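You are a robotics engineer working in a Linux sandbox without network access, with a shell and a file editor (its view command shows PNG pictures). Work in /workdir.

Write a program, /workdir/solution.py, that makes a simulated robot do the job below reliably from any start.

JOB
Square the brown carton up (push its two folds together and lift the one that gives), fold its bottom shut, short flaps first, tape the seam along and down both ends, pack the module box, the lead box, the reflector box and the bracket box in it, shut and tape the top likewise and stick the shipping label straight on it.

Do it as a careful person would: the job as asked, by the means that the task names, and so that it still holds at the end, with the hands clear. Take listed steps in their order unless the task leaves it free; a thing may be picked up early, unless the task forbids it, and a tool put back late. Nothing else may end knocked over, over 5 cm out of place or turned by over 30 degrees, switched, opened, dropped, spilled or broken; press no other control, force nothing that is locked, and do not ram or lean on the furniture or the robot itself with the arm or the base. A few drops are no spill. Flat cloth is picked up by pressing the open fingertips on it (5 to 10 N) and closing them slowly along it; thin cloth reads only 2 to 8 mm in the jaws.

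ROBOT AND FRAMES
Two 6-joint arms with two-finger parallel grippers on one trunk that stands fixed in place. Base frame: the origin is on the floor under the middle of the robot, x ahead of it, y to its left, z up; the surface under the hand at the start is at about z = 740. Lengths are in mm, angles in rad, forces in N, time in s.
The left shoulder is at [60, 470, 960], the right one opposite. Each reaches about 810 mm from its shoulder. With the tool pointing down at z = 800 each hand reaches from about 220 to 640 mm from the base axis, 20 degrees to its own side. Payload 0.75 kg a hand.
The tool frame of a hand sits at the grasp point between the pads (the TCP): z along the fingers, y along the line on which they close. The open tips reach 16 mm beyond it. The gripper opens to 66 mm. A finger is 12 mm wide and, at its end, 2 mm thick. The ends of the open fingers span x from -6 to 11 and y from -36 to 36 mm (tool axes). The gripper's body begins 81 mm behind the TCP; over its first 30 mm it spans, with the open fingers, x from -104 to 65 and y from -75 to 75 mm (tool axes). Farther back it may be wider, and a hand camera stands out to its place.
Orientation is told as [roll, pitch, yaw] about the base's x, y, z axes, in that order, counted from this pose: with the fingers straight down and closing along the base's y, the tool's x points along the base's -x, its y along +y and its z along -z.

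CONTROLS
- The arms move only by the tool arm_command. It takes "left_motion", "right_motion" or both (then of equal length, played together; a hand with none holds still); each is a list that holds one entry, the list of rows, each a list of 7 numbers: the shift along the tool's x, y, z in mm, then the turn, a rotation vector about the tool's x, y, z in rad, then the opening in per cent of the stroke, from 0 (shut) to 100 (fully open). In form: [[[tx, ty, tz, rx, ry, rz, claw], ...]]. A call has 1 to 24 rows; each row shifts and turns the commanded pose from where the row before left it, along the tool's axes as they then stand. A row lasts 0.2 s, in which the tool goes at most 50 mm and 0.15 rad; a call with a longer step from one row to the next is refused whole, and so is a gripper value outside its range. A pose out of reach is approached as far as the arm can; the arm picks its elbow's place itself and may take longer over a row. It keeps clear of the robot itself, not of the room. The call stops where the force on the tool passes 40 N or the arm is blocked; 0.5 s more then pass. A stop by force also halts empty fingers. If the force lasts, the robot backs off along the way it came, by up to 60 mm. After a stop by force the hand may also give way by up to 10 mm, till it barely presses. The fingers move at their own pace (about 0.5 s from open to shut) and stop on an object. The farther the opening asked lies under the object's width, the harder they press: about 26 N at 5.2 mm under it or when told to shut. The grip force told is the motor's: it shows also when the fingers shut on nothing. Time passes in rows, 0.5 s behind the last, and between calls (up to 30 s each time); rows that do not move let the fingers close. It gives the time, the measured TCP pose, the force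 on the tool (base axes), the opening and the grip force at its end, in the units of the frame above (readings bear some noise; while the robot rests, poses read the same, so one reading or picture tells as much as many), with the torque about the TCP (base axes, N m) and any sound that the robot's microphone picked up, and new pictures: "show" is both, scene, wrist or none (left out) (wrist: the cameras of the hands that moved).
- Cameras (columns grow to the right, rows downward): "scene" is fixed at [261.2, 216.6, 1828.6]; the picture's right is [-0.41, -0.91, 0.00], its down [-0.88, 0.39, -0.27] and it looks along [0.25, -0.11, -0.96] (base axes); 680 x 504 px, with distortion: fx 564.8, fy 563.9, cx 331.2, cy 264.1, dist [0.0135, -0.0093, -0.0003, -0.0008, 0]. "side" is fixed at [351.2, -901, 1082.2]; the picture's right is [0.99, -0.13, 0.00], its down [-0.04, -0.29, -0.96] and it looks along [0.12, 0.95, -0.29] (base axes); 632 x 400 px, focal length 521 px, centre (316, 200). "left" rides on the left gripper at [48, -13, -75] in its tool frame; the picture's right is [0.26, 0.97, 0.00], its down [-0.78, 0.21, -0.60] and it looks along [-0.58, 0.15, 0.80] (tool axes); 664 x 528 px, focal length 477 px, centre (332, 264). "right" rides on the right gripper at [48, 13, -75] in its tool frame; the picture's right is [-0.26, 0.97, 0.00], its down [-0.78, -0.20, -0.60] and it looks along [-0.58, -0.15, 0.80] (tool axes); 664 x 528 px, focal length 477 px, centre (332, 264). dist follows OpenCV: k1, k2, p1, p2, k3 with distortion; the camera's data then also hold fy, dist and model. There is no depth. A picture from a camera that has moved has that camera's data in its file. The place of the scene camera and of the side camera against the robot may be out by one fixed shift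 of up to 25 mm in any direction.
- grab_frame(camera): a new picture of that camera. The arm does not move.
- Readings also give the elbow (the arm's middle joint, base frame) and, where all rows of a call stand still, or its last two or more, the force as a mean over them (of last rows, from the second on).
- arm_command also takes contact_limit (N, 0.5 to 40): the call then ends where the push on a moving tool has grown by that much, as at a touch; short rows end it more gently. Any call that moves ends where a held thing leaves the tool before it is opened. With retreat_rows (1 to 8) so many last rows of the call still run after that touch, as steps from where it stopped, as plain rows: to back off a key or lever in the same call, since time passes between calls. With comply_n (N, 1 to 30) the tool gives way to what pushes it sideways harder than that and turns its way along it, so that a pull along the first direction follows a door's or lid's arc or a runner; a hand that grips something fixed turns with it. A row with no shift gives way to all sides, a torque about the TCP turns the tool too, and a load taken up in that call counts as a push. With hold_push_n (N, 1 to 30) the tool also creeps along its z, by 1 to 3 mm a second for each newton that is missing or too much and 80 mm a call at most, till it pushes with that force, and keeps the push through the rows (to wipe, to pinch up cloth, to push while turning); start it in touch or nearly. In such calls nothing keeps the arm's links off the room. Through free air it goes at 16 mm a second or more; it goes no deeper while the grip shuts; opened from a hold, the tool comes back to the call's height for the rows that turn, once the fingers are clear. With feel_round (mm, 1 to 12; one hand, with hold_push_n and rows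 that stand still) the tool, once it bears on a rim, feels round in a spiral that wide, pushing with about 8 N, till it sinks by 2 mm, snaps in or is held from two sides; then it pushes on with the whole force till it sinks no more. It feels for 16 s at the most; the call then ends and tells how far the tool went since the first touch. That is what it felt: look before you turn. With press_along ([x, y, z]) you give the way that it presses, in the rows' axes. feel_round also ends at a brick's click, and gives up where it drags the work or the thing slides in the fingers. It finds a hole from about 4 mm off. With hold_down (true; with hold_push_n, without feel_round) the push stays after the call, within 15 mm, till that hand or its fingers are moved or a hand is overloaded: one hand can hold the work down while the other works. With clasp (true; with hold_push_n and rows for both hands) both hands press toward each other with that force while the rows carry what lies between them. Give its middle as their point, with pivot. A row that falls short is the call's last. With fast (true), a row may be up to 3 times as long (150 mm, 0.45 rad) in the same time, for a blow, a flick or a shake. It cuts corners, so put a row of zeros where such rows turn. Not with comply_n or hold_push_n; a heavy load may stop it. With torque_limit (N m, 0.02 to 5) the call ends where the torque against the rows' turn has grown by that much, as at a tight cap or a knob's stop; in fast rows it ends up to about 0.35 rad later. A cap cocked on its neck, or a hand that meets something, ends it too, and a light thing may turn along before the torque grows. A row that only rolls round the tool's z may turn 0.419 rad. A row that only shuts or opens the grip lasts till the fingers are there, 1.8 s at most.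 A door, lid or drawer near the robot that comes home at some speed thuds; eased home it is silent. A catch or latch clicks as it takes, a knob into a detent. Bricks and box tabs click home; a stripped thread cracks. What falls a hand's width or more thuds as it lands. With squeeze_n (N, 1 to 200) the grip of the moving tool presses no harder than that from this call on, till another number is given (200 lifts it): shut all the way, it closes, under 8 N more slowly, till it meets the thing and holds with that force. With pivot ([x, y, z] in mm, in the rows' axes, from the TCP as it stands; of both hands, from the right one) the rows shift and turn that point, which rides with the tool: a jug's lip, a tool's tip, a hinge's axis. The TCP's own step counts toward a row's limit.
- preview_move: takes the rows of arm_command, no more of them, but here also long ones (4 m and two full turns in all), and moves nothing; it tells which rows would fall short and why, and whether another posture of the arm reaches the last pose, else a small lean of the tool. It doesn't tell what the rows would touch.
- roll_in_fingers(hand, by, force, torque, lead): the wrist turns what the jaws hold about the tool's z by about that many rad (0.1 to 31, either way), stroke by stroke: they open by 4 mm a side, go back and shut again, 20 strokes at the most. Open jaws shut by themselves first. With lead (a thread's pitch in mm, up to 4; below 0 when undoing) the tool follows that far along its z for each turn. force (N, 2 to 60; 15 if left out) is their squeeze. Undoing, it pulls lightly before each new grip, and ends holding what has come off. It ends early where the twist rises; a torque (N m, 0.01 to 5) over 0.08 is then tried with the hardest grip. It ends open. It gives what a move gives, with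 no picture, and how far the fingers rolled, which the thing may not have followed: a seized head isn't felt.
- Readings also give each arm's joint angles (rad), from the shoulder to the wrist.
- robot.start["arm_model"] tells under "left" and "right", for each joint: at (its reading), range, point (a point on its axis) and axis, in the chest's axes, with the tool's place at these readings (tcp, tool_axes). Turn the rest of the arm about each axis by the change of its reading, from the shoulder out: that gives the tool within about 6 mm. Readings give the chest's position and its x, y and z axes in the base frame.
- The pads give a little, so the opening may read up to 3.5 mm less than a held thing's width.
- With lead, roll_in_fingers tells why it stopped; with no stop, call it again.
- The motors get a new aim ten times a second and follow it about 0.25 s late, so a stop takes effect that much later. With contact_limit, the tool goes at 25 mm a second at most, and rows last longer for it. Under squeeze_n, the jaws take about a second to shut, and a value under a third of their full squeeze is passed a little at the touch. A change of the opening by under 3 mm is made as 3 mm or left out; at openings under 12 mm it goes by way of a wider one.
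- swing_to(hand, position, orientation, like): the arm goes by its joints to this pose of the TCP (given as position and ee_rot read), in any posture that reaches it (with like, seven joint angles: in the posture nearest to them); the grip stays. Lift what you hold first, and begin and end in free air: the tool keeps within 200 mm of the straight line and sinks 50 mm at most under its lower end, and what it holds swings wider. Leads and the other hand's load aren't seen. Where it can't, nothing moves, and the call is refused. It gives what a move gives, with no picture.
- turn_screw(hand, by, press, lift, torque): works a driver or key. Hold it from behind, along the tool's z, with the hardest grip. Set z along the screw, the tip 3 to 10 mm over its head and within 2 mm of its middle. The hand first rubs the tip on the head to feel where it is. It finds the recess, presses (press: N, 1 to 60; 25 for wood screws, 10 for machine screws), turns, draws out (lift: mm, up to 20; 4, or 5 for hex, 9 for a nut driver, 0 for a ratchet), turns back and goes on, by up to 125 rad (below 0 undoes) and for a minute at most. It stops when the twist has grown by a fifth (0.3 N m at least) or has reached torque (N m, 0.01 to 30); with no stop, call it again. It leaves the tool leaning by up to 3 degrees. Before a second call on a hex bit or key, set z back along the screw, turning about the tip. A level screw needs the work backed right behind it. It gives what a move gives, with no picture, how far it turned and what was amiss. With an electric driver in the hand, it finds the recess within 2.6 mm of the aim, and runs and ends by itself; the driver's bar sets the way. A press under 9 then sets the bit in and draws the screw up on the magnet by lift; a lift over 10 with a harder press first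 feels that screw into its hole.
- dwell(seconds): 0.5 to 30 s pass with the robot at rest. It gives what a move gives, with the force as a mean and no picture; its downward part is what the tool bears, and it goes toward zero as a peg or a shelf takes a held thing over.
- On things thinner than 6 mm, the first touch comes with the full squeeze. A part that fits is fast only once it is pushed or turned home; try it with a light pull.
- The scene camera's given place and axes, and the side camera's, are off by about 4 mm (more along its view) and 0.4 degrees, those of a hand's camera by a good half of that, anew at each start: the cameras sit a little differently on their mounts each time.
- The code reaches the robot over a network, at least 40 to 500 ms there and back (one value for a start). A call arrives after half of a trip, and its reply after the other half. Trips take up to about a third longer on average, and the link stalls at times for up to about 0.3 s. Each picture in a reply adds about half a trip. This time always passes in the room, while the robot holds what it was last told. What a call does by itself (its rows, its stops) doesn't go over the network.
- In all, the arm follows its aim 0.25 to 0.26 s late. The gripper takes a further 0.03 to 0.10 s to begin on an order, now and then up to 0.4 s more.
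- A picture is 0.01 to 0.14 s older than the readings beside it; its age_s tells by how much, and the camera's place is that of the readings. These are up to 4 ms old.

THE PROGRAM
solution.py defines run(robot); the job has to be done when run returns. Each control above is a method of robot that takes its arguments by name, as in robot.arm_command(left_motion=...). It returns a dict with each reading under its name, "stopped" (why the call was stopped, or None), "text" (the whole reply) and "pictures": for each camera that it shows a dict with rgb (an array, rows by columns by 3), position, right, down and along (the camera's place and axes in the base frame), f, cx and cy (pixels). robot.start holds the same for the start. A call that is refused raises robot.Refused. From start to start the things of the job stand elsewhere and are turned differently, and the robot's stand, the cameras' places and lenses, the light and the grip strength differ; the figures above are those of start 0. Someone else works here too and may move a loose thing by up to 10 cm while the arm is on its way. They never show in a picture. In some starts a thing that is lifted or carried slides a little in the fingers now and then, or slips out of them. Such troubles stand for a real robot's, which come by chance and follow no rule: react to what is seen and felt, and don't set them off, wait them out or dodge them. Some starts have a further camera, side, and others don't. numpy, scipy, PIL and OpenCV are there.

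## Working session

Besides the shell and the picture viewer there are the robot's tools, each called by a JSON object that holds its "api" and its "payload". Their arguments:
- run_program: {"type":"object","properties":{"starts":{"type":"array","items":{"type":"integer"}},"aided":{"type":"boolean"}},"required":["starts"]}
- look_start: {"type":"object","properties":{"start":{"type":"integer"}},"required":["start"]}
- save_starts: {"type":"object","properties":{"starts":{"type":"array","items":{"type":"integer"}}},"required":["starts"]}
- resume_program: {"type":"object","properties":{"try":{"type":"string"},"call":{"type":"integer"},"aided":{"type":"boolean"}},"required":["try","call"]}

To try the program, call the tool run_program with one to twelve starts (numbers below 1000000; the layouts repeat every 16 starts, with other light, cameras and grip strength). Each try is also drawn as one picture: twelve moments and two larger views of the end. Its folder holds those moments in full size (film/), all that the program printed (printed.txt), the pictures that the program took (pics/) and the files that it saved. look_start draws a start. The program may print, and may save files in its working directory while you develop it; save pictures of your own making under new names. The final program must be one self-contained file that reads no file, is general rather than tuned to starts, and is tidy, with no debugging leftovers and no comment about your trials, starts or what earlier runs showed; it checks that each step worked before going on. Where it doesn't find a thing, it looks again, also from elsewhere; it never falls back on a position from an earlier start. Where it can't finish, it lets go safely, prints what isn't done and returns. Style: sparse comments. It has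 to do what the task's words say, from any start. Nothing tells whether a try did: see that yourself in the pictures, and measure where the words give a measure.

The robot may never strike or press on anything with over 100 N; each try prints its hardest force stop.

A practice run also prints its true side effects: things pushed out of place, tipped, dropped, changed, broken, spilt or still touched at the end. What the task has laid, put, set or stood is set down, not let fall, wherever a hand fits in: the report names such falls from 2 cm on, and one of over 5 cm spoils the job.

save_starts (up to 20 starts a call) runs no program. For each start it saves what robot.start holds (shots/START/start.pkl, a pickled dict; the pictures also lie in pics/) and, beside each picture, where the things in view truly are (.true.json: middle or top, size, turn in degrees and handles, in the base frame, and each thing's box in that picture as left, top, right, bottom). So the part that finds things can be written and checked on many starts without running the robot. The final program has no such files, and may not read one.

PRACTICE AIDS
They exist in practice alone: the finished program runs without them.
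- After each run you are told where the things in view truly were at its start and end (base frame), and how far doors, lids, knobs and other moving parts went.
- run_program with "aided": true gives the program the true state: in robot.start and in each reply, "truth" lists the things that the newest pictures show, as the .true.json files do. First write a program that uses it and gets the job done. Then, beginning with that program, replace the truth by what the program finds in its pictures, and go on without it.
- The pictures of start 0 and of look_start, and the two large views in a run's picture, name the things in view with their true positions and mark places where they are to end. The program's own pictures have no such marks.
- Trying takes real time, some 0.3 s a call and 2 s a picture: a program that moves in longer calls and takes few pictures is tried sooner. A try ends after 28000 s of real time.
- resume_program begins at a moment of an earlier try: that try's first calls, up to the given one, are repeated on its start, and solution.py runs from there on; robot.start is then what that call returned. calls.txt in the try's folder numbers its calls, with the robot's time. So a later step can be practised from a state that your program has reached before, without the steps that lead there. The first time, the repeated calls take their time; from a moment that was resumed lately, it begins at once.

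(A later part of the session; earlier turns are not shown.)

```bash
cd /workdir && cat src/e_things.py
```

```text
# ---------------------------------------------------------------- the things of the job

BOXES = {"module box": (150, 58, 36), "lead box": (80, 55, 30),
         "reflector box": (70, 52, 22), "bracket box": (76, 44, 32)}
# hue from, hue to, least saturation
TINTS = {"module box": (17, 37, 0.52), "lead box": (41, 66, 0.42), "reflector box": (-18, 14, 0.4),
         "bracket box": (210, 242, 0.42), "tape gun": (-18, 14, 0.42)}
# the white panel that parts a box's colour
PRINT_WIDTH = 30
WEIGHTS = {"module box": 1.5, "lead box": 0.6, "reflector box": 0.3, "bracket box": 0.6, "tape gun": 3.5, "label": 0.0}
ROLLER, ROLL, HANDLE = vec(142, -50, 0), vec(37, 9.5, 0), vec(-88.5, -18, 0)
GUN_LEVEL, LABEL_LEVEL = 29.0, 75.0
LABEL = (114, 76, 0.4)
BOARD, BOARD_LEAN = (427, 305), rad(30)
CARD_THICK = 3.4
# heights of the long flaps' hinges, standing on the open top flaps and on the shut bottom
BOTTOM_UP, UPRIGHT = FLAP + HEIGHT, HEIGHT + CARD_THICK / 2


def gun_solids(T):
    return [Solid(T @ pose(ROLL), (106, 106, 58), 53), Solid(T @ pose(HANDLE), (130, 22, 34)),
            Solid(T @ pose(ROLLER), (24, 24, 54), 12), Solid(T @ pose((108, -22, 0), rot_z(-0.6)), (85, 44, 54))]


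def gun_red(T):
    """What shows of its hub and handle; on its back a plate covers part of each."""
    if T[2, 2] < 0:
        return [Solid(T @ pose((36, 34, -24)), (50, 19, 2), 9), Solid(T @ pose(HANDLE - 9 * EX), (111, 19, 28), 3)]
    return [Solid(T @ pose(ROLL + 24.5 * EZ), (72, 72, 2), 36), Solid(T @ pose(HANDLE), (129, 22, 34), 3)]


def ways_to_lie(name):
    """A thing's sizes and its poses over a place on the table."""
    if name == "tape gun":
        return [(None, pose(GUN_LEVEL * EZ)), (None, pose((GUN_LEVEL - 3) * EZ, rot_x(np.pi)))]
    if name == "label":
        return [(vec(*LABEL), pose(LABEL_LEVEL * EZ))]
    a, b, c = BOXES[name]
    return [(vec(*size), pose(size[2] / 2 * EZ)) for size in ((a, b, c), (a, c, b), (b, c, a))]


def board_plate(T, thick=4.0):
    return [Solid(T @ pose(R=rot_y(BOARD_LEAN)) @ pose((thick / 2, 0, BOARD[1] / 2)), (thick, *BOARD))]


class Carton:
    """Where the carton is and how it is folded. Its frame has x along the seam and z toward the open end.

    Sides 0 to 3 face +y, -x, -y and +x. Angles are in degrees.
    """

    def __init__(self, place, level=BOTTOM_UP, angle=90.0, lying=False, short=0.0, long=0.0):
        self.place, self.level, self.angle, self.lying = place, level, angle, lying
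        self.short, self.long = short, long

    def but(self, **changes):
        return Carton(**{**vars(self), **changes})

    def facing_away(self):
        """The same carton with its x pointing away from the robot."""
        return self.but(place=self.place @ pose(R=rot_z(np.pi * (self.place[0, 0] < 0))))

    def frame(self):
        """A lying carton's place is the middle of the wall beneath, with x toward its top flaps."""
        if not self.lying:
            return self.place
        a = rad(self.angle)
        return self.place @ pose((RIM_X, -WIDTH / 2 * np.cos(a), WIDTH / 2 * np.sin(a) + CARD_THICK),
                                 np.column_stack([-EY, EZ, -EX]))

    def top(self):
        """A frame in the middle of the shut flaps' upper face."""
        return self.place @ pose((0, 0, self.level + CARD_THICK / 2))

    def corner(self, k):
        a = rad(self.angle)
        ahead = LENGTH / 2 * (1 - 2 * (k % 2)) + WIDTH / 2 * np.cos(a)
        return vec(ahead, WIDTH / 2 * np.sin(a), 0) * (1 - 2 * (k % 4 // 2))

    def wall(self, k):
        """A frame at the foot of a side, in the middle of the card, with x inward."""
        a, b = self.corner(k), self.corner(k + 1)
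        along = unit(a - b)
        inward = np.cross(along, EZ)
        return self.frame() @ pose((a + b - CARD_THICK * inward) / 2, np.column_stack([inward, along, EZ]))

    def flap(self, k, fold):
        """A frame in a flap's hinge, with z along the flap and x out of its inner face."""
        return self.wall(k) @ pose((0, 0, self.level - 4 * (k % 2)), rot_y(rad(fold)))

    def panels(self, thick=CARD_THICK, sides=range(4)):
        """Walls and flaps, thickened outward."""
        found, out = [], (CARD_THICK - thick) / 2
        for k in sides:
            span, fold = (WIDTH, self.short) if k % 2 else (LENGTH, self.long)
            overlap = 2 * CARD_THICK * np.sin(rad(self.angle))
            found += [Solid(self.wall(k) @ pose((out, 0, self.level / 2)), (thick, span + overlap, self.level)),
                      Solid(self.flap(k, fold) @ pose((out, 0, FLAP / 2)), (thick, span - 6, FLAP))]
        return found

    def seen(self):
        floor = [Solid(self.place @ pose((0, 0, 4)), (LENGTH, WIDTH, 8))] * int(self.level == UPRIGHT)
        return self.panels() + floor

    def bulk(self, spare=0.0):
        T = self.place
        corners = apply(inv(T), np.vstack([panel.corners() for panel in self.panels()]))
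        low, high = corners.min(0), corners.max(0)
        return Solid(T @ pose((low + high) / 2), high - low + 2 * spare)

    def cover(self):
        """Solids that cover it in a picture, with all that is in it."""
        if self.long > -20:
            return [self.bulk()]
        return self.panels(14) + [self.but(long=0.0).bulk()]


def flat_values(T):
    return vec(T[0, 3], T[1, 3], heading(T))


class Job:
    """What is known of the table, and the looking that keeps it up to date."""

    def __init__(self, rig):
        self.rig = rig
        self.rng = np.random.default_rng(1)
        self.carton = self.board = self.edge = self.span = self.feeder = self.label = None
        self.places, self.sizes = {}, {name: vec(*size) for name, size in {**BOXES, "label": LABEL}.items()}
        self.loose = ["tape gun", "label", *BOXES]
        self.packed = {}
        self.held = {}
        self.way_back = {}
        self.last_seen, self.doubted = {}, {}
        self.gun_home, self.gun_dropped, self.strip_laid = None, False, False

    def body(self, name, T):
        return gun_solids(T) if name == "tape gun" else [Solid(T, self.sizes[name])]

    def things(self, *skip):
        feeder = [Solid(self.feeder @ pose((36, 0, -LABEL_LEVEL / 2)), (112, 124, LABEL_LEVEL))] if self.feeder is not None else []
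        return feeder + [solid for name, T in self.places.items() if name not in skip
                         for solid in ([Solid(T, LABEL + vec(6, 6, 20))] if name == "label" else self.body(name, T))]

    def solids(self, *skip):
        """All that stands on the table but the carton."""
        return self.things(*skip) + board_plate(self.board, 120.0)

    def in_hands(self, skip=None):
        return [solid for arm, (name, hold) in self.held.items() if arm is not skip
                for solid in self.body(name, arm.place() @ inv(hold))]

    def take_up(self, arm, name, hold):
        """Notes that a hand holds a thing; hold is the tool's pose in the thing's frame."""
        self.held[arm] = name, hold
        self.places.pop(name, None)
        arm.carried = surface(self.body(name, inv(hold)))
        arm.load = [(-WEIGHTS[name] * EZ, apply(inv(hold), (15 * (name == "tape gun"), 0, 0)))]

    def let_go(self, arm):
        self.held.pop(arm, None)
        arm.carried, arm.load = np.zeros((0, 3)), []

    def lose(self, arm):
        name, hold = self.held[arm]
        self.last_seen[name] = np.r_[(arm.place() @ inv(hold))[:2, 3], TABLE]
        self.gun_dropped |= name == "tape gun"
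        self.let_go(arm)

    def check_grip(self, arm):
        name, hold = self.held[arm]
        if arm.width < 12:
            self.lose(arm)
            raise Failed(f"the {name} has slipped out of the fingers")

    def put_back(self, arm):
        """Sets what a hand holds down where it came from."""
        name, hold = self.held[arm]
        places, opening = self.way_back[arm]
        way = [T @ hold for T in places[1:]]
        self.go(arm, posture_for(arm, way[::-1], arm.aim, -(name == "tape gun"))[1])
        self.rig.play({arm: way[::-1]})
        self.let_go(arm)
        self.rig.grip(arm, opening)
        self.places[name] = places[0]
        self.rig.move(arm, way[0] @ pose((0, 0, -60)), step=12)

    def go(self, arm, posture, opening=None):
        """Takes an arm through free air to a posture."""
        if opening is not None and abs(arm.claw * STROKE / 100 - opening) > 1:
            self.rig.grip(arm, opening)
        carton = self.carton.panels() if self.carton.long < -20 else [self.carton.bulk()]
        # The gun's weight would twist it in fingers that point up or down.
        level = arm in self.held and self.held[arm][0] == "tape gun"
        check(any(travel(self.rig, arm, posture, self.solids() + self.in_hands(arm) + carton, level) for _ in range(3)),
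              f"the {arm.name} arm has come to another posture")

    def park(self, *arms):
        for arm in arms or self.rig.arms:
            if arm not in self.held and np.abs(arm.aim - parked(arm)).max() > 0.05:
                self.go(arm, parked(arm))

    def peek(self, arm, target, directions, distance=260.0):
        """A hand camera's picture of the target; directions list (azimuth, tilt) as for lean, best first."""
        options = []
        for k, (azimuth, tilt) in enumerate(directions):
            for spin in (180, 0, 90, 270):
                T = aim_camera(arm, target - distance * lean(azimuth, tilt), target, rad(azimuth + spin + 1))
                options.append((k / 4, [T], None))
        solids = self.solids() + self.in_hands() + [self.carton.bulk(), TOP] + arm_solids(self.rig.other(arm))
        self.go(arm, choose(arm, options, OPEN_HAND, solids, 40)[1], STROKE)
        self.rig.wait(0.5)
        return self.rig.look(arm)

    def overlook(self, arm, target):
        """A picture of the target from above, on the arm's side of it."""
        toward = azimuth_of(target - arm.shoulder)
        return self.peek(arm, target, [(toward + turn, tilt) for tilt in (30, 45, 15) for turn in (0, 30, -30)], 330)

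    def hidden(self, view, solids):
        arms = [solid for arm in self.rig.arms if arm is not view.arm for solid in arm_solids(arm)]
        return grown(view.shade(arms + [PLATE]), 4) | grown(view.shade(solids), 2) | view.fingers()

    def on_table(self, point):
        return self.edge - 20 < point[0] < self.edge + 560 and abs(point[1]) < 720

    def patches(self, view, name):
        """Where a picture has this thing's colour, the middles of those patches, and where it could be hidden."""
        alike = [] if name == "label" else self.things(name, "label") + self.in_hands()
        hidden = self.hidden(view, alike + self.carton.cover())
        gap = PRINT_WIDTH * view.focal[0] / (view.T[2, 3] - TABLE - 30) * (name in BOXES)
        return *blobs((view.pale() if name == "label" else view.tinted(*TINTS[name])) & ~hidden, 120, gap), hidden

    def sight(self, view, name, in_sight=0.6):
        """Looks for a thing in a picture, first where it was. Tells whether it is found."""
        mask, middles, hidden = self.patches(view, name)
        trials = [(size, lie, None, 0.8) for size, lie in ways_to_lie(name)]
        if name in self.places:
            start = flat_values(self.places[name])
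            trials.insert(0, (self.sizes.get(name), inv(planar(*start)) @ self.places[name], [start], in_sight))
        best, found = 0.82, None
        for size, lie, starts, least in trials:
            def shape(x):
                return gun_red(planar(*x) @ lie) if size is None else [Solid(planar(*x) @ lie, size)]

            patch = shape(np.zeros(3))[0].T[:3, 3]
            points = [view.on_plane(middle, patch[2]) for middle in middles]
            yaws = rad(np.arange(-180, 180, 15) if size is None else np.arange(-90, 90, 30))
            starts = starts or [vec(*(p - rot_z(yaw) @ patch)[:2], yaw) for p in points if self.on_table(p) for yaw in yaws]
            fit, share, x = best_fit(view, mask, hidden, shape, starts, (30, 30, 0.5), 3)
            fit += 0.08 * (lie[2, 2] < 0) - 0.04 * (name in BOXES and size[2] > BOXES[name][2])
            if fit > best and share > least:
                best, found = fit + 0.01, (size, planar(*x) @ lie)
            if found and (best > 0.9 or name not in BOXES):
                break
        if found:
            self.note(view, name, *found)
        return bool(found)

    def note(self, view, name, size, place):
        before, self.places[name], self.last_seen[name] = self.places.get(name), place, place[:3, 3]
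        if name == "tape gun":
            moved_by_others = before is not None and apart(before, place)[0] > 50
            if self.gun_home is None or moved_by_others:
                self.gun_home = place
        elif name in BOXES:
            self.sizes[name] = size
        else:
            self.places[name] = self.feeder = toward_feeder(view, place)

    def sight_carton(self, view, expected, free=(), wide=True):
        """Fits each of these cartons to a picture, with some of its angles free. Gives the best, or None."""
        mask = cv2.GaussianBlur(view.warmth(), (0, 0), 0.7) > 0.052
        if self.label is not None:
            mask |= blobs(view.pale() & ~view.shade(board_plate(self.board)), 300)[0]
        hidden = self.hidden(view, self.things("label") + self.in_hands() + board_plate(self.board))
        spread = (30, 30, 0.3, *[15] * len(free))
        shifts = [np.r_[dx, dy, rad(turn), [0] * len(free)] for dx in range(-120, 121, 40)
                  for dy in range(-120, 121, 40) for turn in (-40, -20, 0, 20, 40)]
        best = (0.88, None)
        for steps in ([0], shifts)[:1 + wide]:
            for carton in expected:
                def moved(x):
                    return carton.but(place=planar(*x[:3]), **dict(zip(free, x[3:])))

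                first = np.r_[flat_values(carton.place), [getattr(carton, name) for name in free]]
                fit, share, x = best_fit(view, mask, hidden, lambda v: moved(v).seen(),
                                         [first + step for step in steps], spread, 4)
                if fit > best[0] and share > (0.3 if wide else 0.12 * (view.arm is None)):
                    best = (fit, moved(x))
            if best[0] > 0.93:
                break
        return best[1]

    def sight_fixtures(self, view):
        """Finds the table's edges and the instruction board."""
        xs, ys = np.arange(120, 700, 2.0), np.arange(-800, 800, 4.0)
        top = view.flatten(pose((0, 0, TABLE)), xs, ys, np.float32(view.tinted(185, 240, 0.09)))
        self.edge = xs[np.argmax(np.convolve(top[:, np.abs(ys) < 450].mean(1) > 0.25, np.ones(10))[9:] > 9.5)]
        self.span = ys[top[xs > self.edge].mean(0) > 0.2][[0, -1]]
        guesses = [vec(self.edge + dx, y, 0) for dx in (440, 490, 540) for y in range(-200, 201, 80)]
        fit, _, x = best_fit(view, blobs(view.pale(), 6000)[0], self.hidden(view, []),
                             lambda v: board_plate(planar(*v)), guesses, (40, 60, 0.2))
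        check(fit > 0.75, "the instruction board is not in sight")
        self.board = planar(*x)

    def doubt(self, name, place):
        """Calls for another look at a thing, unless that has found it at this very place before."""
        before, self.doubted[name] = self.doubted.get(name), place
        check(before is not None and apart(before, place)[0] < 8, f"the {name} was moved")

    def still_there(self, view, name):
        """How well a picture shows a thing where it was, and how much of that place is in sight."""
        T, (mask, _, hidden) = self.places[name], self.patches(view, name)
        return agreement(view, gun_red(T) if name == "tape gun" else self.body(name, T), mask, hidden)

    def glance(self):
        """Makes sure, from where the arms are, that nothing has been moved meanwhile."""
        view = self.rig.look()
        for name, T in [(name, self.places[name]) for name in self.loose if name in self.places]:
            fit, share = self.still_there(view, name)
            if fit < 0.7 and self.sight(view, name, 0.85):
                check(apart(T, self.places[name])[0] < 25, f"the {name} was moved")
            elif fit < 0.3 and share > 0.6:
                self.doubt(name, T)
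        seen = self.sight_carton(view, [self.carton], wide=False)
        if seen is None:
            seen = self.sight_carton(view, [self.carton])
        if seen is not None and apart(seen.place, self.carton.place)[0] > 25:
            self.doubt("carton", self.carton.place)

    def find(self, name, view):
        """Finds a thing in the scene picture or, failing that, with the hands' cameras.
        One that the carton hides is taken to be where it was last seen, till a hand misses it there."""
        if self.sight(view, name) or name in self.places and self.still_there(view, name)[1] < 0.6:
            return
        spots = [vec(self.edge + dx, y, TABLE) for y in (300, -300, 500, -500, 100, -100) for dx in (120, 300)]
        last = self.last_seen.get(name)
        for spot in spots if last is None else [last] + sorted(spots, key=lambda spot: np.linalg.norm(spot - last)):
            arm = self.rig.left if spot[1] > 0 else self.rig.right
            try:
                found = arm not in self.held and self.sight(self.overlook(arm, spot), name)
            except Failed:
                continue
            self.park(arm)
            if found:
                return
        raise Failed(f"the {name} is nowhere in sight")

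    def survey(self, *expected, free=(), wanted=()):
        """Stands back and looks at the whole table. The carton has to be one of those expected."""
        self.park()
        view, expected = self.rig.look(), expected or [self.carton]
        for _ in range(2):
            for name in self.loose:
                self.sight(view, name)
            seen = self.sight_carton(view, expected, free)
            if seen is None or apart(seen.place, self.carton.place)[0] < 25:
                break
            self.carton = seen
        for arm in self.rig.arms:
            if seen is None and arm not in self.held:
                seen = self.sight_carton(self.overlook(arm, self.carton.bulk().T[:3, 3]), expected, free)
                self.park(arm)
        check(seen, "the carton is not as it should be")
        self.carton = seen
        for name in wanted:
            self.find(name, view)


def toward_feeder(view, T):
    """The label's frame, turned so that its x points to the dark feeder under it."""
    ends = [view.flatten(T, side * np.arange(63.0, 78, 3), np.arange(-40.0, 41, 8)).mean() for side in (1, -1)]
    return T if ends[0] <= ends[1] else T @ pose(R=rot_z(np.pi))


def take_stock(job):
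    job.sight_fixtures(job.rig.look())
    job.survey(wanted=job.loose)
```

{"api": "run_program", "payload": {"starts": [72,73,74,75,76,77,78,79,80,81,82,83], "aided": true}}

```text
start 72: the program ran to its end; ended at 747 s after 320 calls; force stops 0; side effects: wp gun is still touched; picture: runs/117_start72/film.png
truly, at the start (base frame, mm): brown carton middle [475.0, -45.0, 742.0], turned -90.0 degrees; module box middle [356.0, 291.0, 758.0], turned 65.0 degrees; brown carton inside top [430.0, -45.0, 818.0], turned -90.0 degrees; lead box middle [506.0, 115.0, 755.0], turned 91.0 degrees; reflector box middle [483.0, 235.0, 751.0], turned -49.0 degrees; bracket box middle [482.0, -531.0, 756.0], turned 168.0 degrees; shipping label middle [605.0, 170.0, 815.0], turned -90.0 degrees; brown carton back bottom flap middle [386.0, -195.0, 751.0], turned to 0.0 degrees (shut 90.0, open 0.0); brown carton left bottom flap middle [390.0, -10.0, 748.0], turned to 0.0 degrees (shut 90.0, open 0.0); brown carton front bottom flap middle [386.0, -45.0, 742.0], turned to 0.0 degrees (shut 90.0, open 0.0); brown carton right bottom flap middle [390.0, -230.0, 744.0], turned to -0.0 degrees (shut 90.0, open 0.0); brown carton left wall middle [475.0, -10.0, 748.0], turned to 2.0 degrees (shut 90.0, open 0.0); brown carton back wall middle [475.0, -195.0, 751.0], turned to 178.0 degrees (shut 90.0, open 0.0); brown carton right wall middle [475.0, -230.0, 744.0], turned to 2.0 degrees (shut 90.0, open 0.0); brown carton left top flap middle [560.0, -10.0, 748.0], turned to 0.0 degrees (shut 90.0, open 0.0); brown carton back top flap middle [564.0, -195.0, 751.0], turned to 0.0 degrees (shut 90.0, open 0.0)
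truly, at the end (base frame, mm): brown carton middle [411.0, -127.0, 866.0], turned -36.0 degrees; module box middle [356.0, 291.0, 758.0], turned 65.0 degrees; brown carton inside top [456.0, -66.0, 911.0], turned -36.0 degrees; lead box middle [506.0, 115.0, 755.0], turned 91.0 degrees; reflector box middle [483.0, 235.0, 751.0], turned -49.0 degrees; bracket box middle [482.0, -531.0, 756.0], turned 168.0 degrees; shipping label middle [605.0, 170.0, 815.0], turned -90.0 degrees; red tape gun middle [466.0, -169.0, 1120.0], turned 36.0 degrees; brown carton front bottom flap middle [433.0, -97.0, 917.0], turned to 90.3 degrees (shut 90.0, open 0.0); brown carton right bottom flap middle [517.0, -109.0, 913.0], turned to 90.0 degrees (shut 90.0, open 0.0); brown carton back bottom flap middle [481.0, -36.0, 917.0], turned to 90.3 degrees (shut 90.0, open 0.0); brown carton left bottom flap middle [398.0, -23.0, 913.0], turned to 90.0 degrees (shut 90.0, open 0.0); brown carton right wall middle [548.0, -132.0, 866.0], turned to 88.7 degrees (shut 90.0, open 0.0); brown carton back wall middle [504.0, -5.0, 866.0], turned to 91.3 degrees (shut 90.0, open 0.0); brown carton left wall middle [367.0, 0.0, 866.0], turned to 88.7 degrees (shut 90.0, open 0.0); sensor housing middle [415.0, 875.0, 751.0], turned -96.0 degrees
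truly, parts that move: brown carton back bottom flap turns from 90 (shut) to 0 (open) degrees: 0 at the start, -7.3 to 90.3 on the way, 90.3 at the end; brown carton left bottom flap turns from 90 (shut) to 0 (open) degrees: 0 at the start, 0 to 140.2 on the way, 90 at the end; brown carton front bottom flap turns from 90 (shut) to 0 (open) degrees: 0 at the start, -1.2 to 90.3 on the way, 90.3 at the end; brown carton right bottom flap turns from 90 (shut) to 0 (open) degrees: -0 at the start, -0 to 140.8 on the way, 90 at the end; brown carton left wall turns from 90 (shut) to 0 (open) degrees: 2 at the start, 2 to 125.6 on the way, 88.7 at the end; brown carton back wall turns from 90 (shut) to 0 (open) degrees: 178 at the start, 54.5 to 178 on the way, 91.3 at the end; brown carton right wall turns from 90 (shut) to 0 (open) degrees: 2 at the start, 2 to 125.5 on the way, 88.7 at the end; brown carton left top flap turns from 90 (shut) to 0 (open) degrees: 0 at the start, 0 to 0 on the way, -0 at the end
   #148 arm_command: stopped in row 3 (right hand): the held thing left the tool; the commanded pose is now the measured one | STOPPED stopped in row 3 (right hand): the 
DROP at 28 ['lay_tape', 'steady_carton', 'go', 'grip'] TCP [ 416.9  -28.6 1116.4]
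tape seam: the held thing left the tool
GUN [([468.0, -165.0, 1112.0], 42.0, 98)]
NOT RECOVERED the tape gun is nowhere in sight ['recover_gun:2368', 'survey_seam:2358', 'survey:3081', 'survey:1409', 'find:1389']

start 73: the program ran to its end; ended at 885 s after 357 calls; force stops 0; side effects: none; picture: runs/117_start73/film.png
truly, at the start (base frame, mm): brown carton middle [429.0, 44.0, 742.0], turned -101.0 degrees; module box middle [310.0, 286.0, 758.0], turned 111.0 degrees; brown carton inside top [386.0, 52.0, 818.0], turned -101.0 degrees; lead box middle [417.0, 284.0, 755.0], turned -106.0 degrees; reflector box middle [403.0, 441.0, 751.0], turned -19.0 degrees; bracket box middle [436.0, -485.0, 756.0], turned 88.0 degrees; shipping label middle [600.0, 293.0, 815.0], turned -91.0 degrees; brown carton back bottom flap middle [315.0, -87.0, 751.0], turned to 0.0 degrees (shut 90.0, open 0.0); brown carton back wall middle [402.0, -104.0, 751.0], turned to 178.0 degrees (shut 90.0, open 0.0); brown carton right bottom flap middle [312.0, -123.0, 744.0], turned to -0.0 degrees (shut 90.0, open 0.0); brown carton right wall middle [396.0, -138.0, 744.0], turned to 2.0 degrees (shut 90.0, open 0.0); brown carton front bottom flap middle [342.0, 60.0, 742.0], turned to 0.0 degrees (shut 90.0, open 0.0); brown carton left bottom flap middle [352.0, 94.0, 748.0], turned to 0.0 degrees (shut 90.0, open 0.0); brown carton left wall middle [436.0, 78.0, 748.0], turned to 2.0 degrees (shut 90.0, open 0.0); brown carton back top flap middle [490.0, -120.0, 751.0], turned to 0.0 degrees (shut 90.0, open 0.0); label feeder middle [626.0, 293.0, 777.0], turned -91.0 degrees
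truly, at the end (base frame, mm): brown carton middle [345.0, -74.0, 866.0], turned -39.0 degrees; module box middle [310.0, 286.0, 758.0], turned 111.0 degrees; brown carton inside top [393.0, -14.0, 911.0], turned -39.0 degrees; lead box middle [417.0, 284.0, 755.0], turned -106.0 degrees; reflector box middle [403.0, 441.0, 751.0], turned -19.0 degrees; bracket box middle [436.0, -485.0, 756.0], turned 88.0 degrees; shipping label middle [600.0, 293.0, 815.0], turned -91.0 degrees
truly, parts that move: brown carton back bottom flap turns from 90 (shut) to 0 (open) degrees: 0 at the start, -7.2 to 90.4 on the way, 53.3 at the end; brown carton back wall turns from 90 (shut) to 0 (open) degrees: 178 at the start, 56.5 to 178 on the way, 92.6 at the end; brown carton right bottom flap turns from 90 (shut) to 0 (open) degrees: -0 at the start, -0 to 140.7 on the way, 89.4 at the end; brown carton right wall turns from 90 (shut) to 0 (open) degrees: 2 at the start, 2 to 123.5 on the way, 87.4 at the end; brown carton front bottom flap turns from 90 (shut) to 0 (open) degrees: 0 at the start, -0.2 to 90.4 on the way, 53.3 at the end; brown carton left bottom flap turns from 90 (shut) to 0 (open) degrees: 0 at the start, 0 to 141.8 on the way, 89.8 at the end; brown carton left wall turns from 90 (shut) to 0 (open) degrees: 2 at the start, 2 to 123.5 on the way, 87.4 at the end; brown carton back top flap turns from 90 (shut) to 0 (open) degrees: 0 at the start, -0.1 to 2.9 on the way, 0.7 at the end
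DROP at 9 ['go', '<genexpr>', 'travel', 'swing'] TCP [ 547.4 -261.2 1064.6]
   #246 arm_command: heard: thud
tape seam: the held thing left the tool
GUN []
NOT RECOVERED the tape gun is nowhere in sight ['recover_gun:2368', 'survey_seam:2358', 'survey:3081', 'survey:1409', 'find:1389']

start 74: the program ran to its end; ended at 922 s after 398 calls; force stops 0; side effects: none; picture: runs/117_start74/film.png
truly, at the start (base frame, mm): brown carton middle [440.0, -5.0, 742.0], turned -77.0 degrees; module box middle [536.0, 323.0, 758.0], turned 170.0 degrees; brown carton inside top [397.0, -15.0, 818.0], turned -77.0 degrees; lead box middle [294.0, 340.0, 755.0], turned 82.0 degrees; reflector box middle [410.0, 228.0, 751.0], turned -180.0 degrees; bracket box middle [412.0, -549.0, 756.0], turned 47.0 degrees; shipping label middle [583.0, 154.0, 815.0], turned -86.0 degrees; brown carton left wall middle [432.0, 30.0, 748.0], turned to 2.0 degrees (shut 90.0, open 0.0); brown carton left bottom flap middle [349.0, 11.0, 748.0], turned to 0.0 degrees (shut 90.0, open 0.0); brown carton left top flap middle [515.0, 49.0, 748.0], turned to 0.0 degrees (shut 90.0, open 0.0); brown carton front bottom flap middle [353.0, -24.0, 742.0], turned to 0.0 degrees (shut 90.0, open 0.0); label feeder middle [609.0, 156.0, 777.0], turned -86.0 degrees; brown carton front top flap middle [527.0, 15.0, 742.0], turned to 0.0 degrees (shut 90.0, open 0.0); brown carton back bottom flap middle [387.0, -171.0, 751.0], turned to 0.0 degrees (shut 90.0, open 0.0); brown carton right bottom flap middle [398.0, -204.0, 744.0], turned to -0.0 degrees (shut 90.0, open 0.0); brown carton back wall middle [473.0, -151.0, 751.0], turned to 178.0 degrees (shut 90.0, open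 0.0)
truly, at the end (base frame, mm): brown carton middle [343.0, -76.0, 866.0], turned -30.0 degrees; module box middle [536.0, 323.0, 758.0], turned 170.0 degrees; lead box middle [294.0, 340.0, 755.0], turned 82.0 degrees; reflector box middle [410.0, 228.0, 751.0], turned -180.0 degrees; bracket box middle [412.0, -549.0, 756.0], turned 47.0 degrees; shipping label middle [583.0, 154.0, 815.0], turned -86.0 degrees; sensor housing middle [425.0, 800.0, 751.0], turned -80.0 degrees; sensor housing middle [365.0, 875.0, 751.0], turned -96.0 degrees
truly, parts that move: brown carton left wall turns from 90 (shut) to 0 (open) degrees: 2 at the start, 2 to 126.2 on the way, 88.1 at the end; brown carton left bottom flap turns from 90 (shut) to 0 (open) degrees: 0 at the start, 0 to 140.9 on the way, 88.5 at the end; brown carton left top flap turns from 90 (shut) to 0 (open) degrees: 0 at the start, -0.7 to 0 on the way, -0.5 at the end; brown carton front bottom flap turns from 90 (shut) to 0 (open) degrees: 0 at the start, -0.4 to 90.3 on the way, 53.2 at the end; brown carton front top flap turns from 90 (shut) to 0 (open) degrees: 0 at the start, 0 to 2.8 on the way, 1.5 at the end; brown carton back bottom flap turns from 90 (shut) to 0 (open) degrees: 0 at the start, -7.9 to 90.3 on the way, 53.2 at the end; brown carton right bottom flap turns from 90 (shut) to 0 (open) degrees: -0 at the start, -0 to 141.5 on the way, 88.5 at the end; brown carton back wall turns from 90 (shut) to 0 (open) degrees: 178 at the start, 53.8 to 178 on the way, 91.9 at the end
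DROP at 9 ['go', '<genexpr>', 'travel', 'swing'] TCP [ 559.8 -317.8 1062.2]
   #286 arm_command: heard: thud
tape seam: the held thing left the tool
GUN []
NOT RECOVERED the tape gun is nowhere in sight ['recover_gun:2368', 'survey_seam:2358', 'survey:3081', 'survey:1409', 'find:1389']

start 75: the program ran to its end; ended at 939 s after 414 calls; force stops 0; side effects: none; picture: runs/117_start75/film.png
truly, at the start (base frame, mm): brown carton middle [425.0, 55.0, 742.0], turned -90.0 degrees; module box middle [315.0, 315.0, 758.0], turned -88.0 degrees; brown carton inside top [380.0, 55.0, 818.0], turned -90.0 degrees; lead box middle [408.0, 321.0, 755.0], turned 24.0 degrees; reflector box middle [430.0, 435.0, 751.0], turned -18.0 degrees; bracket box middle [387.0, -498.0, 756.0], turned 164.0 degrees; shipping label middle [555.0, 270.0, 815.0], turned -90.0 degrees; label feeder middle [581.0, 270.0, 777.0], turned -90.0 degrees; brown carton left bottom flap middle [340.0, 90.0, 748.0], turned to 0.0 degrees (shut 90.0, open 0.0); brown carton back bottom flap middle [336.0, -95.0, 751.0], turned to 0.0 degrees (shut 90.0, open 0.0); brown carton left wall middle [425.0, 90.0, 748.0], turned to 2.0 degrees (shut 90.0, open 0.0); brown carton right bottom flap middle [340.0, -130.0, 744.0], turned to -0.0 degrees (shut 90.0, open 0.0); brown carton front bottom flap middle [336.0, 55.0, 742.0], turned to 0.0 degrees (shut 90.0, open 0.0); brown carton back wall middle [425.0, -95.0, 751.0], turned to 178.0 degrees (shut 90.0, open 0.0); brown carton left top flap middle [510.0, 90.0, 748.0], turned to 0.0 degrees (shut 90.0, open 0.0); brown carton right wall middle [425.0, -130.0, 744.0], turned to 2.0 degrees (shut 90.0, open 0.0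)
truly, at the end (base frame, mm): brown carton middle [354.0, -74.0, 866.0], turned -37.0 degrees; module box middle [315.0, 315.0, 758.0], turned -88.0 degrees; brown carton inside top [401.0, -13.0, 911.0], turned -37.0 degrees; lead box middle [408.0, 321.0, 755.0], turned 24.0 degrees; reflector box middle [430.0, 435.0, 751.0], turned -18.0 degrees; bracket box middle [387.0, -498.0, 756.0], turned 164.0 degrees; shipping label middle [555.0, 270.0, 815.0], turned -90.0 degrees
truly, parts that move: brown carton left bottom flap turns from 90 (shut) to 0 (open) degrees: 0 at the start, 0 to 139.5 on the way, 90.8 at the end; brown carton back bottom flap turns from 90 (shut) to 0 (open) degrees: 0 at the start, -7.1 to 90.5 on the way, 90.3 at the end; brown carton left wall turns from 90 (shut) to 0 (open) degrees: 2 at the start, 2 to 124.5 on the way, 88.9 at the end; brown carton right bottom flap turns from 90 (shut) to 0 (open) degrees: -0 at the start, -0 to 141.3 on the way, 90.8 at the end; brown carton front bottom flap turns from 90 (shut) to 0 (open) degrees: 0 at the start, -1.6 to 90.5 on the way, 90.4 at the end; brown carton back wall turns from 90 (shut) to 0 (open) degrees: 178 at the start, 55.5 to 178 on the way, 91.1 at the end; brown carton left top flap turns from 90 (shut) to 0 (open) degrees: 0 at the start, -0.5 to 0 on the way, -0.3 at the end; brown carton right wall turns from 90 (shut) to 0 (open) degrees: 2 at the start, 2 to 124.5 on the way, 88.9 at the end
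DROP at 52 ['tape_seam', 'apply_tape', 'lay_tape', 'lift_off'] TCP [ 478.6 -123.8 1184.8]
   #313 arm_command: heard: rip, snap, thud
tape seam: the held thing left the tool
GUN []
NOT RECOVERED the tape gun is nowhere in sight ['recover_gun:2368', 'survey_seam:2358', 'survey:3081', 'survey:1409', 'find:1389']

start 76: the program ran to its end; ended at 758 s after 321 calls; force stops 0; side effects: wp gun is still touched; picture: runs/117_start76/film.png
truly, at the start (base frame, mm): brown carton middle [428.0, 97.0, 742.0], turned -71.0 degrees; module box middle [378.0, 320.0, 758.0], turned -80.0 degrees; brown carton inside top [386.0, 83.0, 818.0], turned -71.0 degrees; lead box middle [484.0, 361.0, 755.0], turned -14.0 degrees; reflector box middle [497.0, 474.0, 751.0], turned 7.0 degrees; bracket box middle [534.0, -449.0, 756.0], turned -41.0 degrees; shipping label middle [637.0, 298.0, 815.0], turned -79.0 degrees; brown carton back bottom flap middle [394.0, -74.0, 751.0], turned to 0.0 degrees (shut 90.0, open 0.0); brown carton right bottom flap middle [409.0, -105.0, 744.0], turned to -0.0 degrees (shut 90.0, open 0.0); brown carton front bottom flap middle [345.0, 68.0, 742.0], turned to 0.0 degrees (shut 90.0, open 0.0); brown carton back wall middle [478.0, -44.0, 751.0], turned to 178.0 degrees (shut 90.0, open 0.0); brown carton left bottom flap middle [337.0, 102.0, 748.0], turned to 0.0 degrees (shut 90.0, open 0.0); brown carton right wall middle [490.0, -77.0, 744.0], turned to 2.0 degrees (shut 90.0, open 0.0); brown carton left wall middle [417.0, 130.0, 748.0], turned to 2.0 degrees (shut 90.0, open 0.0); brown carton back top flap middle [562.0, -15.0, 751.0], turned to 0.0 degrees (shut 90.0, open 0.0); brown carton right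 top flap middle [570.0, -49.0, 744.0], turned to -0.0 degrees (shut 90.0, open 0.0)
truly, at the end (base frame, mm): brown carton middle [346.0, -70.0, 866.0], turned -38.0 degrees; module box middle [378.0, 320.0, 758.0], turned -80.0 degrees; brown carton inside top [393.0, -9.0, 911.0], turned -38.0 degrees; lead box middle [484.0, 361.0, 755.0], turned -14.0 degrees; reflector box middle [497.0, 474.0, 751.0], turned 7.0 degrees; bracket box middle [534.0, -449.0, 756.0], turned -41.0 degrees; shipping label middle [637.0, 298.0, 815.0], turned -79.0 degrees; red tape gun middle [561.0, -160.0, 1111.0], turned 13.0 degrees; brown carton right bottom flap middle [454.0, -55.0, 913.0], turned to 90.1 degrees (shut 90.0, open 0.0); brown carton right wall middle [483.0, -78.0, 866.0], turned to 88.5 degrees (shut 90.0, open 0.0); brown carton front bottom flap middle [370.0, -40.0, 917.0], turned to 90.3 degrees (shut 90.0, open 0.0); brown carton back bottom flap middle [420.0, 19.0, 917.0], turned to 90.3 degrees (shut 90.0, open 0.0); brown carton left bottom flap middle [336.0, 34.0, 913.0], turned to 90.0 degrees (shut 90.0, open 0.0); brown carton back wall middle [443.0, 50.0, 866.0], turned to 91.5 degrees (shut 90.0, open 0.0); brown carton right top flap middle [483.0, -79.0, 782.0], turned to -0.0 degrees (shut 90.0, open 0.0); brown carton left wall middle [306.0, 58.0, 866.0], turned to 88.5 degrees (shut 90.0, open 0.0)
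truly, parts that move: brown carton back bottom flap turns from 90 (shut) to 0 (open) degrees: 0 at the start, -7.7 to 90.3 on the way, 90.3 at the end; brown carton right bottom flap turns from 90 (shut) to 0 (open) degrees: -0 at the start, -0 to 141.4 on the way, 90.1 at the end; brown carton front bottom flap turns from 90 (shut) to 0 (open) degrees: 0 at the start, -2.9 to 90.3 on the way, 90.3 at the end; brown carton back wall turns from 90 (shut) to 0 (open) degrees: 178 at the start, 48.1 to 178 on the way, 91.5 at the end; brown carton left bottom flap turns from 90 (shut) to 0 (open) degrees: 0 at the start, 0 to 138.7 on the way, 90 at the end; brown carton right wall turns from 90 (shut) to 0 (open) degrees: 2 at the start, 2 to 131.9 on the way, 88.5 at the end; brown carton left wall turns from 90 (shut) to 0 (open) degrees: 2 at the start, 2 to 131.9 on the way, 88.5 at the end; brown carton back top flap turns from 90 (shut) to 0 (open) degrees: 0 at the start, 0 to 2.4 on the way, 1.3 at the end
DROP at 25 ['tape_seam', 'apply_tape', 'lay_tape', 'roll_along'] TCP [ 478.5  -66.9 1120.3]
tape seam: the held thing left the tool
GUN [([564.0, -159.0, 1103.0], 12.0, 103)]
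NOT RECOVERED the tape gun is nowhere in sight ['recover_gun:2368', 'survey_seam:2358', 'survey:3081', 'survey:1409', 'find:1389']

start 77: the program ran to its end; ended at 861 s after 351 calls; force stops 0; side effects: wp gun is still touched; picture: runs/117_start77/film.png
truly, at the start (base frame, mm): brown carton middle [425.0, 55.0, 742.0], turned -90.0 degrees; module box middle [305.0, 272.0, 758.0], turned -105.0 degrees; brown carton inside top [380.0, 55.0, 818.0], turned -90.0 degrees; lead box middle [445.0, 244.0, 755.0], turned 174.0 degrees; reflector box middle [401.0, 463.0, 751.0], turned 10.0 degrees; bracket box middle [419.0, -461.0, 756.0], turned 79.0 degrees; shipping label middle [555.0, 270.0, 815.0], turned -90.0 degrees; brown carton back bottom flap middle [336.0, -95.0, 751.0], turned to 0.0 degrees (shut 90.0, open 0.0); brown carton front bottom flap middle [336.0, 55.0, 742.0], turned to 0.0 degrees (shut 90.0, open 0.0); brown carton left bottom flap middle [340.0, 90.0, 748.0], turned to 0.0 degrees (shut 90.0, open 0.0); brown carton back wall middle [425.0, -95.0, 751.0], turned to 178.0 degrees (shut 90.0, open 0.0); brown carton left wall middle [425.0, 90.0, 748.0], turned to 2.0 degrees (shut 90.0, open 0.0); label feeder middle [581.0, 270.0, 777.0], turned -90.0 degrees; brown carton back top flap middle [514.0, -95.0, 751.0], turned to 0.0 degrees (shut 90.0, open 0.0); brown carton front top flap middle [514.0, 55.0, 742.0], turned to 0.0 degrees (shut 90.0, open 0.0); brown carton left top flap middle [510.0, 90.0, 748.0], turned to 0.0 degrees (shut 90.0, open 0.0)
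truly, at the end (base frame, mm): brown carton middle [356.0, -74.0, 866.0], turned -37.0 degrees; module box middle [305.0, 272.0, 758.0], turned -105.0 degrees; brown carton inside top [401.0, -13.0, 911.0], turned -37.0 degrees; lead box middle [445.0, 244.0, 755.0], turned 174.0 degrees; reflector box middle [401.0, 463.0, 751.0], turned 10.0 degrees; bracket box middle [419.0, -461.0, 756.0], turned 79.0 degrees; shipping label middle [555.0, 270.0, 815.0], turned -90.0 degrees; red tape gun middle [472.0, -124.0, 1001.0], turned 116.0 degrees; brown carton right bottom flap middle [462.0, -57.0, 913.0], turned to 90.0 degrees (shut 90.0, open 0.0); brown carton right wall middle [492.0, -80.0, 866.0], turned to 89.0 degrees (shut 90.0, open 0.0); brown carton front bottom flap middle [378.0, -44.0, 917.0], turned to 90.3 degrees (shut 90.0, open 0.0); brown carton back bottom flap middle [426.0, 17.0, 917.0], turned to 90.1 degrees (shut 90.0, open 0.0); brown carton left bottom flap middle [343.0, 30.0, 913.0], turned to 90.0 degrees (shut 90.0, open 0.0); brown carton back wall middle [449.0, 48.0, 866.0], turned to 91.0 degrees (shut 90.0, open 0.0); brown carton front top flap middle [356.0, -74.0, 778.0], turned to 0.5 degrees (shut 90.0, open 0.0); brown carton left wall middle [313.0, 54.0, 866.0], turned to 89.0 degrees (shut 90.0, open 0.0)
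truly, parts that move: brown carton back bottom flap turns from 90 (shut) to 0 (open) degrees: 0 at the start, -7.6 to 90.3 on the way, 90.1 at the end; brown carton front bottom flap turns from 90 (shut) to 0 (open) degrees: 0 at the start, -1.2 to 90.4 on the way, 90.3 at the end; brown carton left bottom flap turns from 90 (shut) to 0 (open) degrees: 0 at the start, 0 to 141.2 on the way, 90 at the end; brown carton back wall turns from 90 (shut) to 0 (open) degrees: 178 at the start, 54.2 to 178 on the way, 91 at the end; brown carton left wall turns from 90 (shut) to 0 (open) degrees: 2 at the start, 2 to 125.8 on the way, 89 at the end; brown carton back top flap turns from 90 (shut) to 0 (open) degrees: 0 at the start, -1.3 to 3 on the way, 1.5 at the end; brown carton front top flap turns from 90 (shut) to 0 (open) degrees: 0 at the start, 0 to 2.5 on the way, 0.5 at the end; brown carton left top flap turns from 90 (shut) to 0 (open) degrees: 0 at the start, 0 to 0 on the way, 0 at the end
DROP at 37 ['tape_seam', 'apply_tape', 'lay_tape', 'roll_along'] TCP [ 332.1   43.1 1115.3]
   #298 arm_command: stopped in row 10 (right hand): the arm was blocked; the commanded pose is now the measured one | STOPPED stopped in row 10 (right hand): the arm was
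tape seam: stopped in row 10 (right hand): the arm was blocked; the commanded pose is now the measured one
GUN [([472.0, -122.0, 998.0], 116.0, 109)]
NOT RECOVERED the tape gun is nowhere in sight ['recover_gun:2368', 'survey_seam:2358', 'survey:3081', 'survey:1409', 'find:1389']

start 78: the program ran to its end; ended at 862 s after 332 calls; force stops 0; side effects: wp gun is still touched; picture: runs/117_start78/film.png
truly, at the start (base frame, mm): brown carton middle [439.0, 115.0, 742.0], turned -90.0 degrees; module box middle [376.0, 404.0, 758.0], turned -98.0 degrees; brown carton inside top [395.0, 115.0, 818.0], turned -90.0 degrees; lead box middle [511.0, 316.0, 755.0], turned -26.0 degrees; reflector box middle [514.0, 432.0, 751.0], turned 161.0 degrees; bracket box middle [437.0, -406.0, 756.0], turned -1.0 degrees; shipping label middle [636.0, 352.0, 815.0], turned -113.0 degrees; brown carton back bottom flap middle [351.0, -35.0, 751.0], turned to 0.0 degrees (shut 90.0, open 0.0); brown carton front bottom flap middle [350.0, 114.0, 742.0], turned to 0.0 degrees (shut 90.0, open 0.0); brown carton back wall middle [440.0, -35.0, 751.0], turned to 178.0 degrees (shut 90.0, open 0.0); brown carton left bottom flap middle [354.0, 150.0, 748.0], turned to 0.0 degrees (shut 90.0, open 0.0); brown carton left wall middle [439.0, 150.0, 748.0], turned to 2.0 degrees (shut 90.0, open 0.0); brown carton back top flap middle [529.0, -35.0, 751.0], turned to 0.0 degrees (shut 90.0, open 0.0); brown carton front top flap middle [528.0, 115.0, 742.0], turned to 0.0 degrees (shut 90.0, open 0.0); brown carton left top flap middle [524.0, 150.0, 748.0], turned to 0.0 degrees (shut 90.0, open 0.0); red tape gun middle [520.0, -262.0, 769.0], turned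 1.0 degrees
truly, at the end (base frame, mm): brown carton middle [346.0, -72.0, 866.0], turned -38.0 degrees; module box middle [376.0, 404.0, 758.0], turned -98.0 degrees; brown carton inside top [393.0, -12.0, 911.0], turned -38.0 degrees; lead box middle [511.0, 316.0, 755.0], turned -26.0 degrees; reflector box middle [514.0, 432.0, 751.0], turned 161.0 degrees; bracket box middle [437.0, -406.0, 756.0], turned -1.0 degrees; shipping label middle [636.0, 352.0, 815.0], turned -113.0 degrees; red tape gun middle [468.0, -165.0, 1125.0], turned 34.0 degrees; brown carton right bottom flap middle [453.0, -57.0, 913.0], turned to 90.0 degrees (shut 90.0, open 0.0); brown carton front bottom flap middle [370.0, -42.0, 917.0], turned to 90.3 degrees (shut 90.0, open 0.0); brown carton back bottom flap middle [419.0, 17.0, 917.0], turned to 90.3 degrees (shut 90.0, open 0.0); brown carton right wall middle [483.0, -81.0, 866.0], turned to 88.9 degrees (shut 90.0, open 0.0); brown carton left bottom flap middle [336.0, 32.0, 913.0], turned to 90.0 degrees (shut 90.0, open 0.0); brown carton back wall middle [443.0, 47.0, 866.0], turned to 91.1 degrees (shut 90.0, open 0.0); brown carton left wall middle [306.0, 56.0, 866.0], turned to 88.9 degrees (shut 90.0, open 0.0)
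truly, parts that move: brown carton back bottom flap turns from 90 (shut) to 0 (open) degrees: 0 at the start, -7.7 to 90.3 on the way, 90.3 at the end; brown carton front bottom flap turns from 90 (shut) to 0 (open) degrees: 0 at the start, -0.7 to 90.4 on the way, 90.3 at the end; brown carton back wall turns from 90 (shut) to 0 (open) degrees: 178 at the start, 55.7 to 178 on the way, 91.1 at the end; brown carton left bottom flap turns from 90 (shut) to 0 (open) degrees: 0 at the start, 0 to 140.8 on the way, 90 at the end; brown carton left wall turns from 90 (shut) to 0 (open) degrees: 2 at the start, 2 to 124.3 on the way, 88.9 at the end; brown carton back top flap turns from 90 (shut) to 0 (open) degrees: 0 at the start, -1.1 to 0.9 on the way, 0.1 at the end; brown carton front top flap turns from 90 (shut) to 0 (open) degrees: 0 at the start, 0 to 3.4 on the way, 1.4 at the end; brown carton left top flap turns from 90 (shut) to 0 (open) degrees: 0 at the start, -0.6 to 0 on the way, -0.4 at the end
DROP at 37 ['tape_seam', 'apply_tape', 'lay_tape', 'steady_carton'] TCP [ 418.3  -29.  1116.8]
tape seam: the held thing left the tool
GUN [([470.0, -161.0, 1118.0], 40.0, 100)]
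NOT RECOVERED the tape gun is nowhere in sight ['recover_gun:2368', 'survey_seam:2358', 'survey:3081', 'survey:1409', 'find:1389']

start 79: the program ran to its end; ended at 811 s after 293 calls; force stops 0; side effects: wp gun is still touched; picture: runs/117_start79/film.png
truly, at the start (base frame, mm): brown carton middle [449.0, 54.0, 742.0], turned -92.0 degrees; module box middle [278.0, 418.0, 758.0], turned -91.0 degrees; brown carton inside top [404.0, 56.0, 818.0], turned -92.0 degrees; lead box middle [460.0, 279.0, 755.0], turned -127.0 degrees; reflector box middle [390.0, 435.0, 751.0], turned -119.0 degrees; bracket box middle [369.0, -460.0, 756.0], turned -141.0 degrees; shipping label middle [600.0, 267.0, 815.0], turned -97.0 degrees; brown carton back bottom flap middle [354.0, -92.0, 751.0], turned to 0.0 degrees (shut 90.0, open 0.0); brown carton back wall middle [443.0, -96.0, 751.0], turned to 178.0 degrees (shut 90.0, open 0.0); brown carton front bottom flap middle [360.0, 57.0, 742.0], turned to 0.0 degrees (shut 90.0, open 0.0); brown carton left bottom flap middle [365.0, 92.0, 748.0], turned to 0.0 degrees (shut 90.0, open 0.0); brown carton back top flap middle [531.0, -99.0, 751.0], turned to 0.0 degrees (shut 90.0, open 0.0); brown carton left wall middle [450.0, 89.0, 748.0], turned to 2.0 degrees (shut 90.0, open 0.0); red tape gun middle [448.0, -302.0, 769.0], turned -10.0 degrees; brown carton front top flap middle [537.0, 50.0, 742.0], turned to 0.0 degrees (shut 90.0, open 0.0); brown carton left top flap middle [535.0, 86.0, 748.0], turned to 0.0 degrees (shut 90.0, open 0.0)
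truly, at the end (base frame, mm): brown carton middle [357.0, -75.0, 866.0], turned -38.0 degrees; module box middle [278.0, 418.0, 758.0], turned -91.0 degrees; brown carton inside top [404.0, -14.0, 911.0], turned -38.0 degrees; lead box middle [460.0, 279.0, 755.0], turned -127.0 degrees; reflector box middle [390.0, 435.0, 751.0], turned -119.0 degrees; bracket box middle [369.0, -460.0, 756.0], turned -141.0 degrees; shipping label middle [600.0, 267.0, 815.0], turned -97.0 degrees; red tape gun middle [490.0, -307.0, 769.0], turned 0.0 degrees; brown carton right bottom flap middle [464.0, -59.0, 915.0], turned to 87.8 degrees (shut 90.0, open 0.0); brown carton front bottom flap middle [376.0, -50.0, 940.0], turned to 53.2 degrees (shut 90.0, open 0.0); brown carton back top flap middle [452.0, 46.0, 778.0], turned to 0.2 degrees (shut 90.0, open 0.0); leaflet middle [758.0, -95.0, 873.0], turned -100.0 degrees; brown carton back wall middle [452.0, 46.0, 866.0], turned to 90.8 degrees (shut 90.0, open 0.0); brown carton back bottom flap middle [434.0, 22.0, 940.0], turned to 53.2 degrees (shut 90.0, open 0.0); brown carton left bottom flap middle [346.0, 30.0, 915.0], turned to 87.8 degrees (shut 90.0, open 0.0); brown carton left top flap middle [316.0, 54.0, 782.0], turned to -0.2 degrees (shut 90.0, open 0.0)
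truly, parts that move: brown carton back bottom flap turns from 90 (shut) to 0 (open) degrees: 0 at the start, -7.6 to 90.3 on the way, 53.2 at the end; brown carton back wall turns from 90 (shut) to 0 (open) degrees: 178 at the start, 55.4 to 178 on the way, 90.8 at the end; brown carton front bottom flap turns from 90 (shut) to 0 (open) degrees: 0 at the start, -1.1 to 90.3 on the way, 53.2 at the end; brown carton left bottom flap turns from 90 (shut) to 0 (open) degrees: 0 at the start, 0 to 139.7 on the way, 87.8 at the end; brown carton back top flap turns from 90 (shut) to 0 (open) degrees: 0 at the start, -2.1 to 0.9 on the way, 0.2 at the end; brown carton left wall turns from 90 (shut) to 0 (open) degrees: 2 at the start, 2 to 124.6 on the way, 89.2 at the end; brown carton front top flap turns from 90 (shut) to 0 (open) degrees: 0 at the start, 0 to 4.7 on the way, 1.2 at the end; brown carton left top flap turns from 90 (shut) to 0 (open) degrees: 0 at the start, -0.4 to 1.4 on the way, -0.2 at the end
   #148 arm_command: stopped in row 3 (right hand): the held thing left the tool; the commanded pose is now the measured one | STOPPED stopped in row 3 (right hand): the 
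DROP at 1 ['attempt', 'tape_seam', 'apply_tape', 'take_gun'] TCP [ 403.3 -306.9  768.1]
tape seam: the held thing left the tool
GUN [([485.0, -302.0, 769.0], -2.0, 0)]
NOT RECOVERED the tape gun is nowhere in sight ['recover_gun:2368', 'survey_seam:2358', 'survey:3081', 'survey:1409', 'find:1389']

start 80: the program ran to its end; ended at 919 s after 340 calls; force stops 0; side effects: wp gun is still touched; picture: runs/117_start80/film.png
truly, at the start (base frame, mm): brown carton middle [414.0, 85.0, 742.0], turned -65.0 degrees; module box middle [348.0, 312.0, 758.0], turned -66.0 degrees; brown carton inside top [374.0, 66.0, 818.0], turned -65.0 degrees; lead box middle [496.0, 306.0, 755.0], turned 88.0 degrees; reflector box middle [594.0, 490.0, 751.0], turned -179.0 degrees; bracket box middle [415.0, -430.0, 756.0], turned 11.0 degrees; shipping label middle [661.0, 228.0, 815.0], turned -91.0 degrees; brown carton back bottom flap middle [398.0, -89.0, 751.0], turned to 0.0 degrees (shut 90.0, open 0.0); brown carton right bottom flap middle [416.0, -119.0, 744.0], turned to -0.0 degrees (shut 90.0, open 0.0); brown carton back wall middle [478.0, -51.0, 751.0], turned to 178.0 degrees (shut 90.0, open 0.0); brown carton front bottom flap middle [334.0, 47.0, 742.0], turned to 0.0 degrees (shut 90.0, open 0.0); brown carton left bottom flap middle [322.0, 80.0, 748.0], turned to 0.0 degrees (shut 90.0, open 0.0); brown carton left top flap middle [476.0, 153.0, 748.0], turned to 0.0 degrees (shut 90.0, open 0.0); red tape gun middle [470.0, -245.0, 769.0], turned 14.0 degrees; brown carton left wall middle [399.0, 116.0, 748.0], turned to 2.0 degrees (shut 90.0, open 0.0); brown carton back top flap middle [558.0, -13.0, 751.0], turned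 to 0.0 degrees (shut 90.0, open 0.0)
truly, at the end (base frame, mm): brown carton middle [463.0, -150.0, 866.0], turned -31.0 degrees; module box middle [348.0, 312.0, 758.0], turned -66.0 degrees; brown carton inside top [503.0, -84.0, 911.0], turned -31.0 degrees; lead box middle [496.0, 306.0, 755.0], turned 88.0 degrees; reflector box middle [594.0, 490.0, 751.0], turned -179.0 degrees; bracket box middle [415.0, -430.0, 756.0], turned 11.0 degrees; shipping label middle [661.0, 228.0, 815.0], turned -91.0 degrees; red tape gun middle [480.0, -156.0, 1120.0], turned 32.0 degrees; brown carton front bottom flap middle [483.0, -117.0, 917.0], turned to 90.2 degrees (shut 90.0, open 0.0); brown carton left bottom flap middle [442.0, -49.0, 913.0], turned to 90.1 degrees (shut 90.0, open 0.0); brown carton back bottom flap middle [528.0, -54.0, 917.0], turned to 90.3 degrees (shut 90.0, open 0.0); brown carton right bottom flap middle [569.0, -123.0, 913.0], turned to 90.0 degrees (shut 90.0, open 0.0); brown carton left wall middle [410.0, -27.0, 866.0], turned to 87.4 degrees (shut 90.0, open 0.0); brown carton right wall middle [601.0, -144.0, 866.0], turned to 87.4 degrees (shut 90.0, open 0.0); brown carton back wall middle [548.0, -22.0, 866.0], turned to 92.6 degrees (shut 90.0, open 0.0); brown carton front top flap middle [463.0, -149.0, 778.0], turned to 1.4 degrees (shut 90.0, open 0.0)
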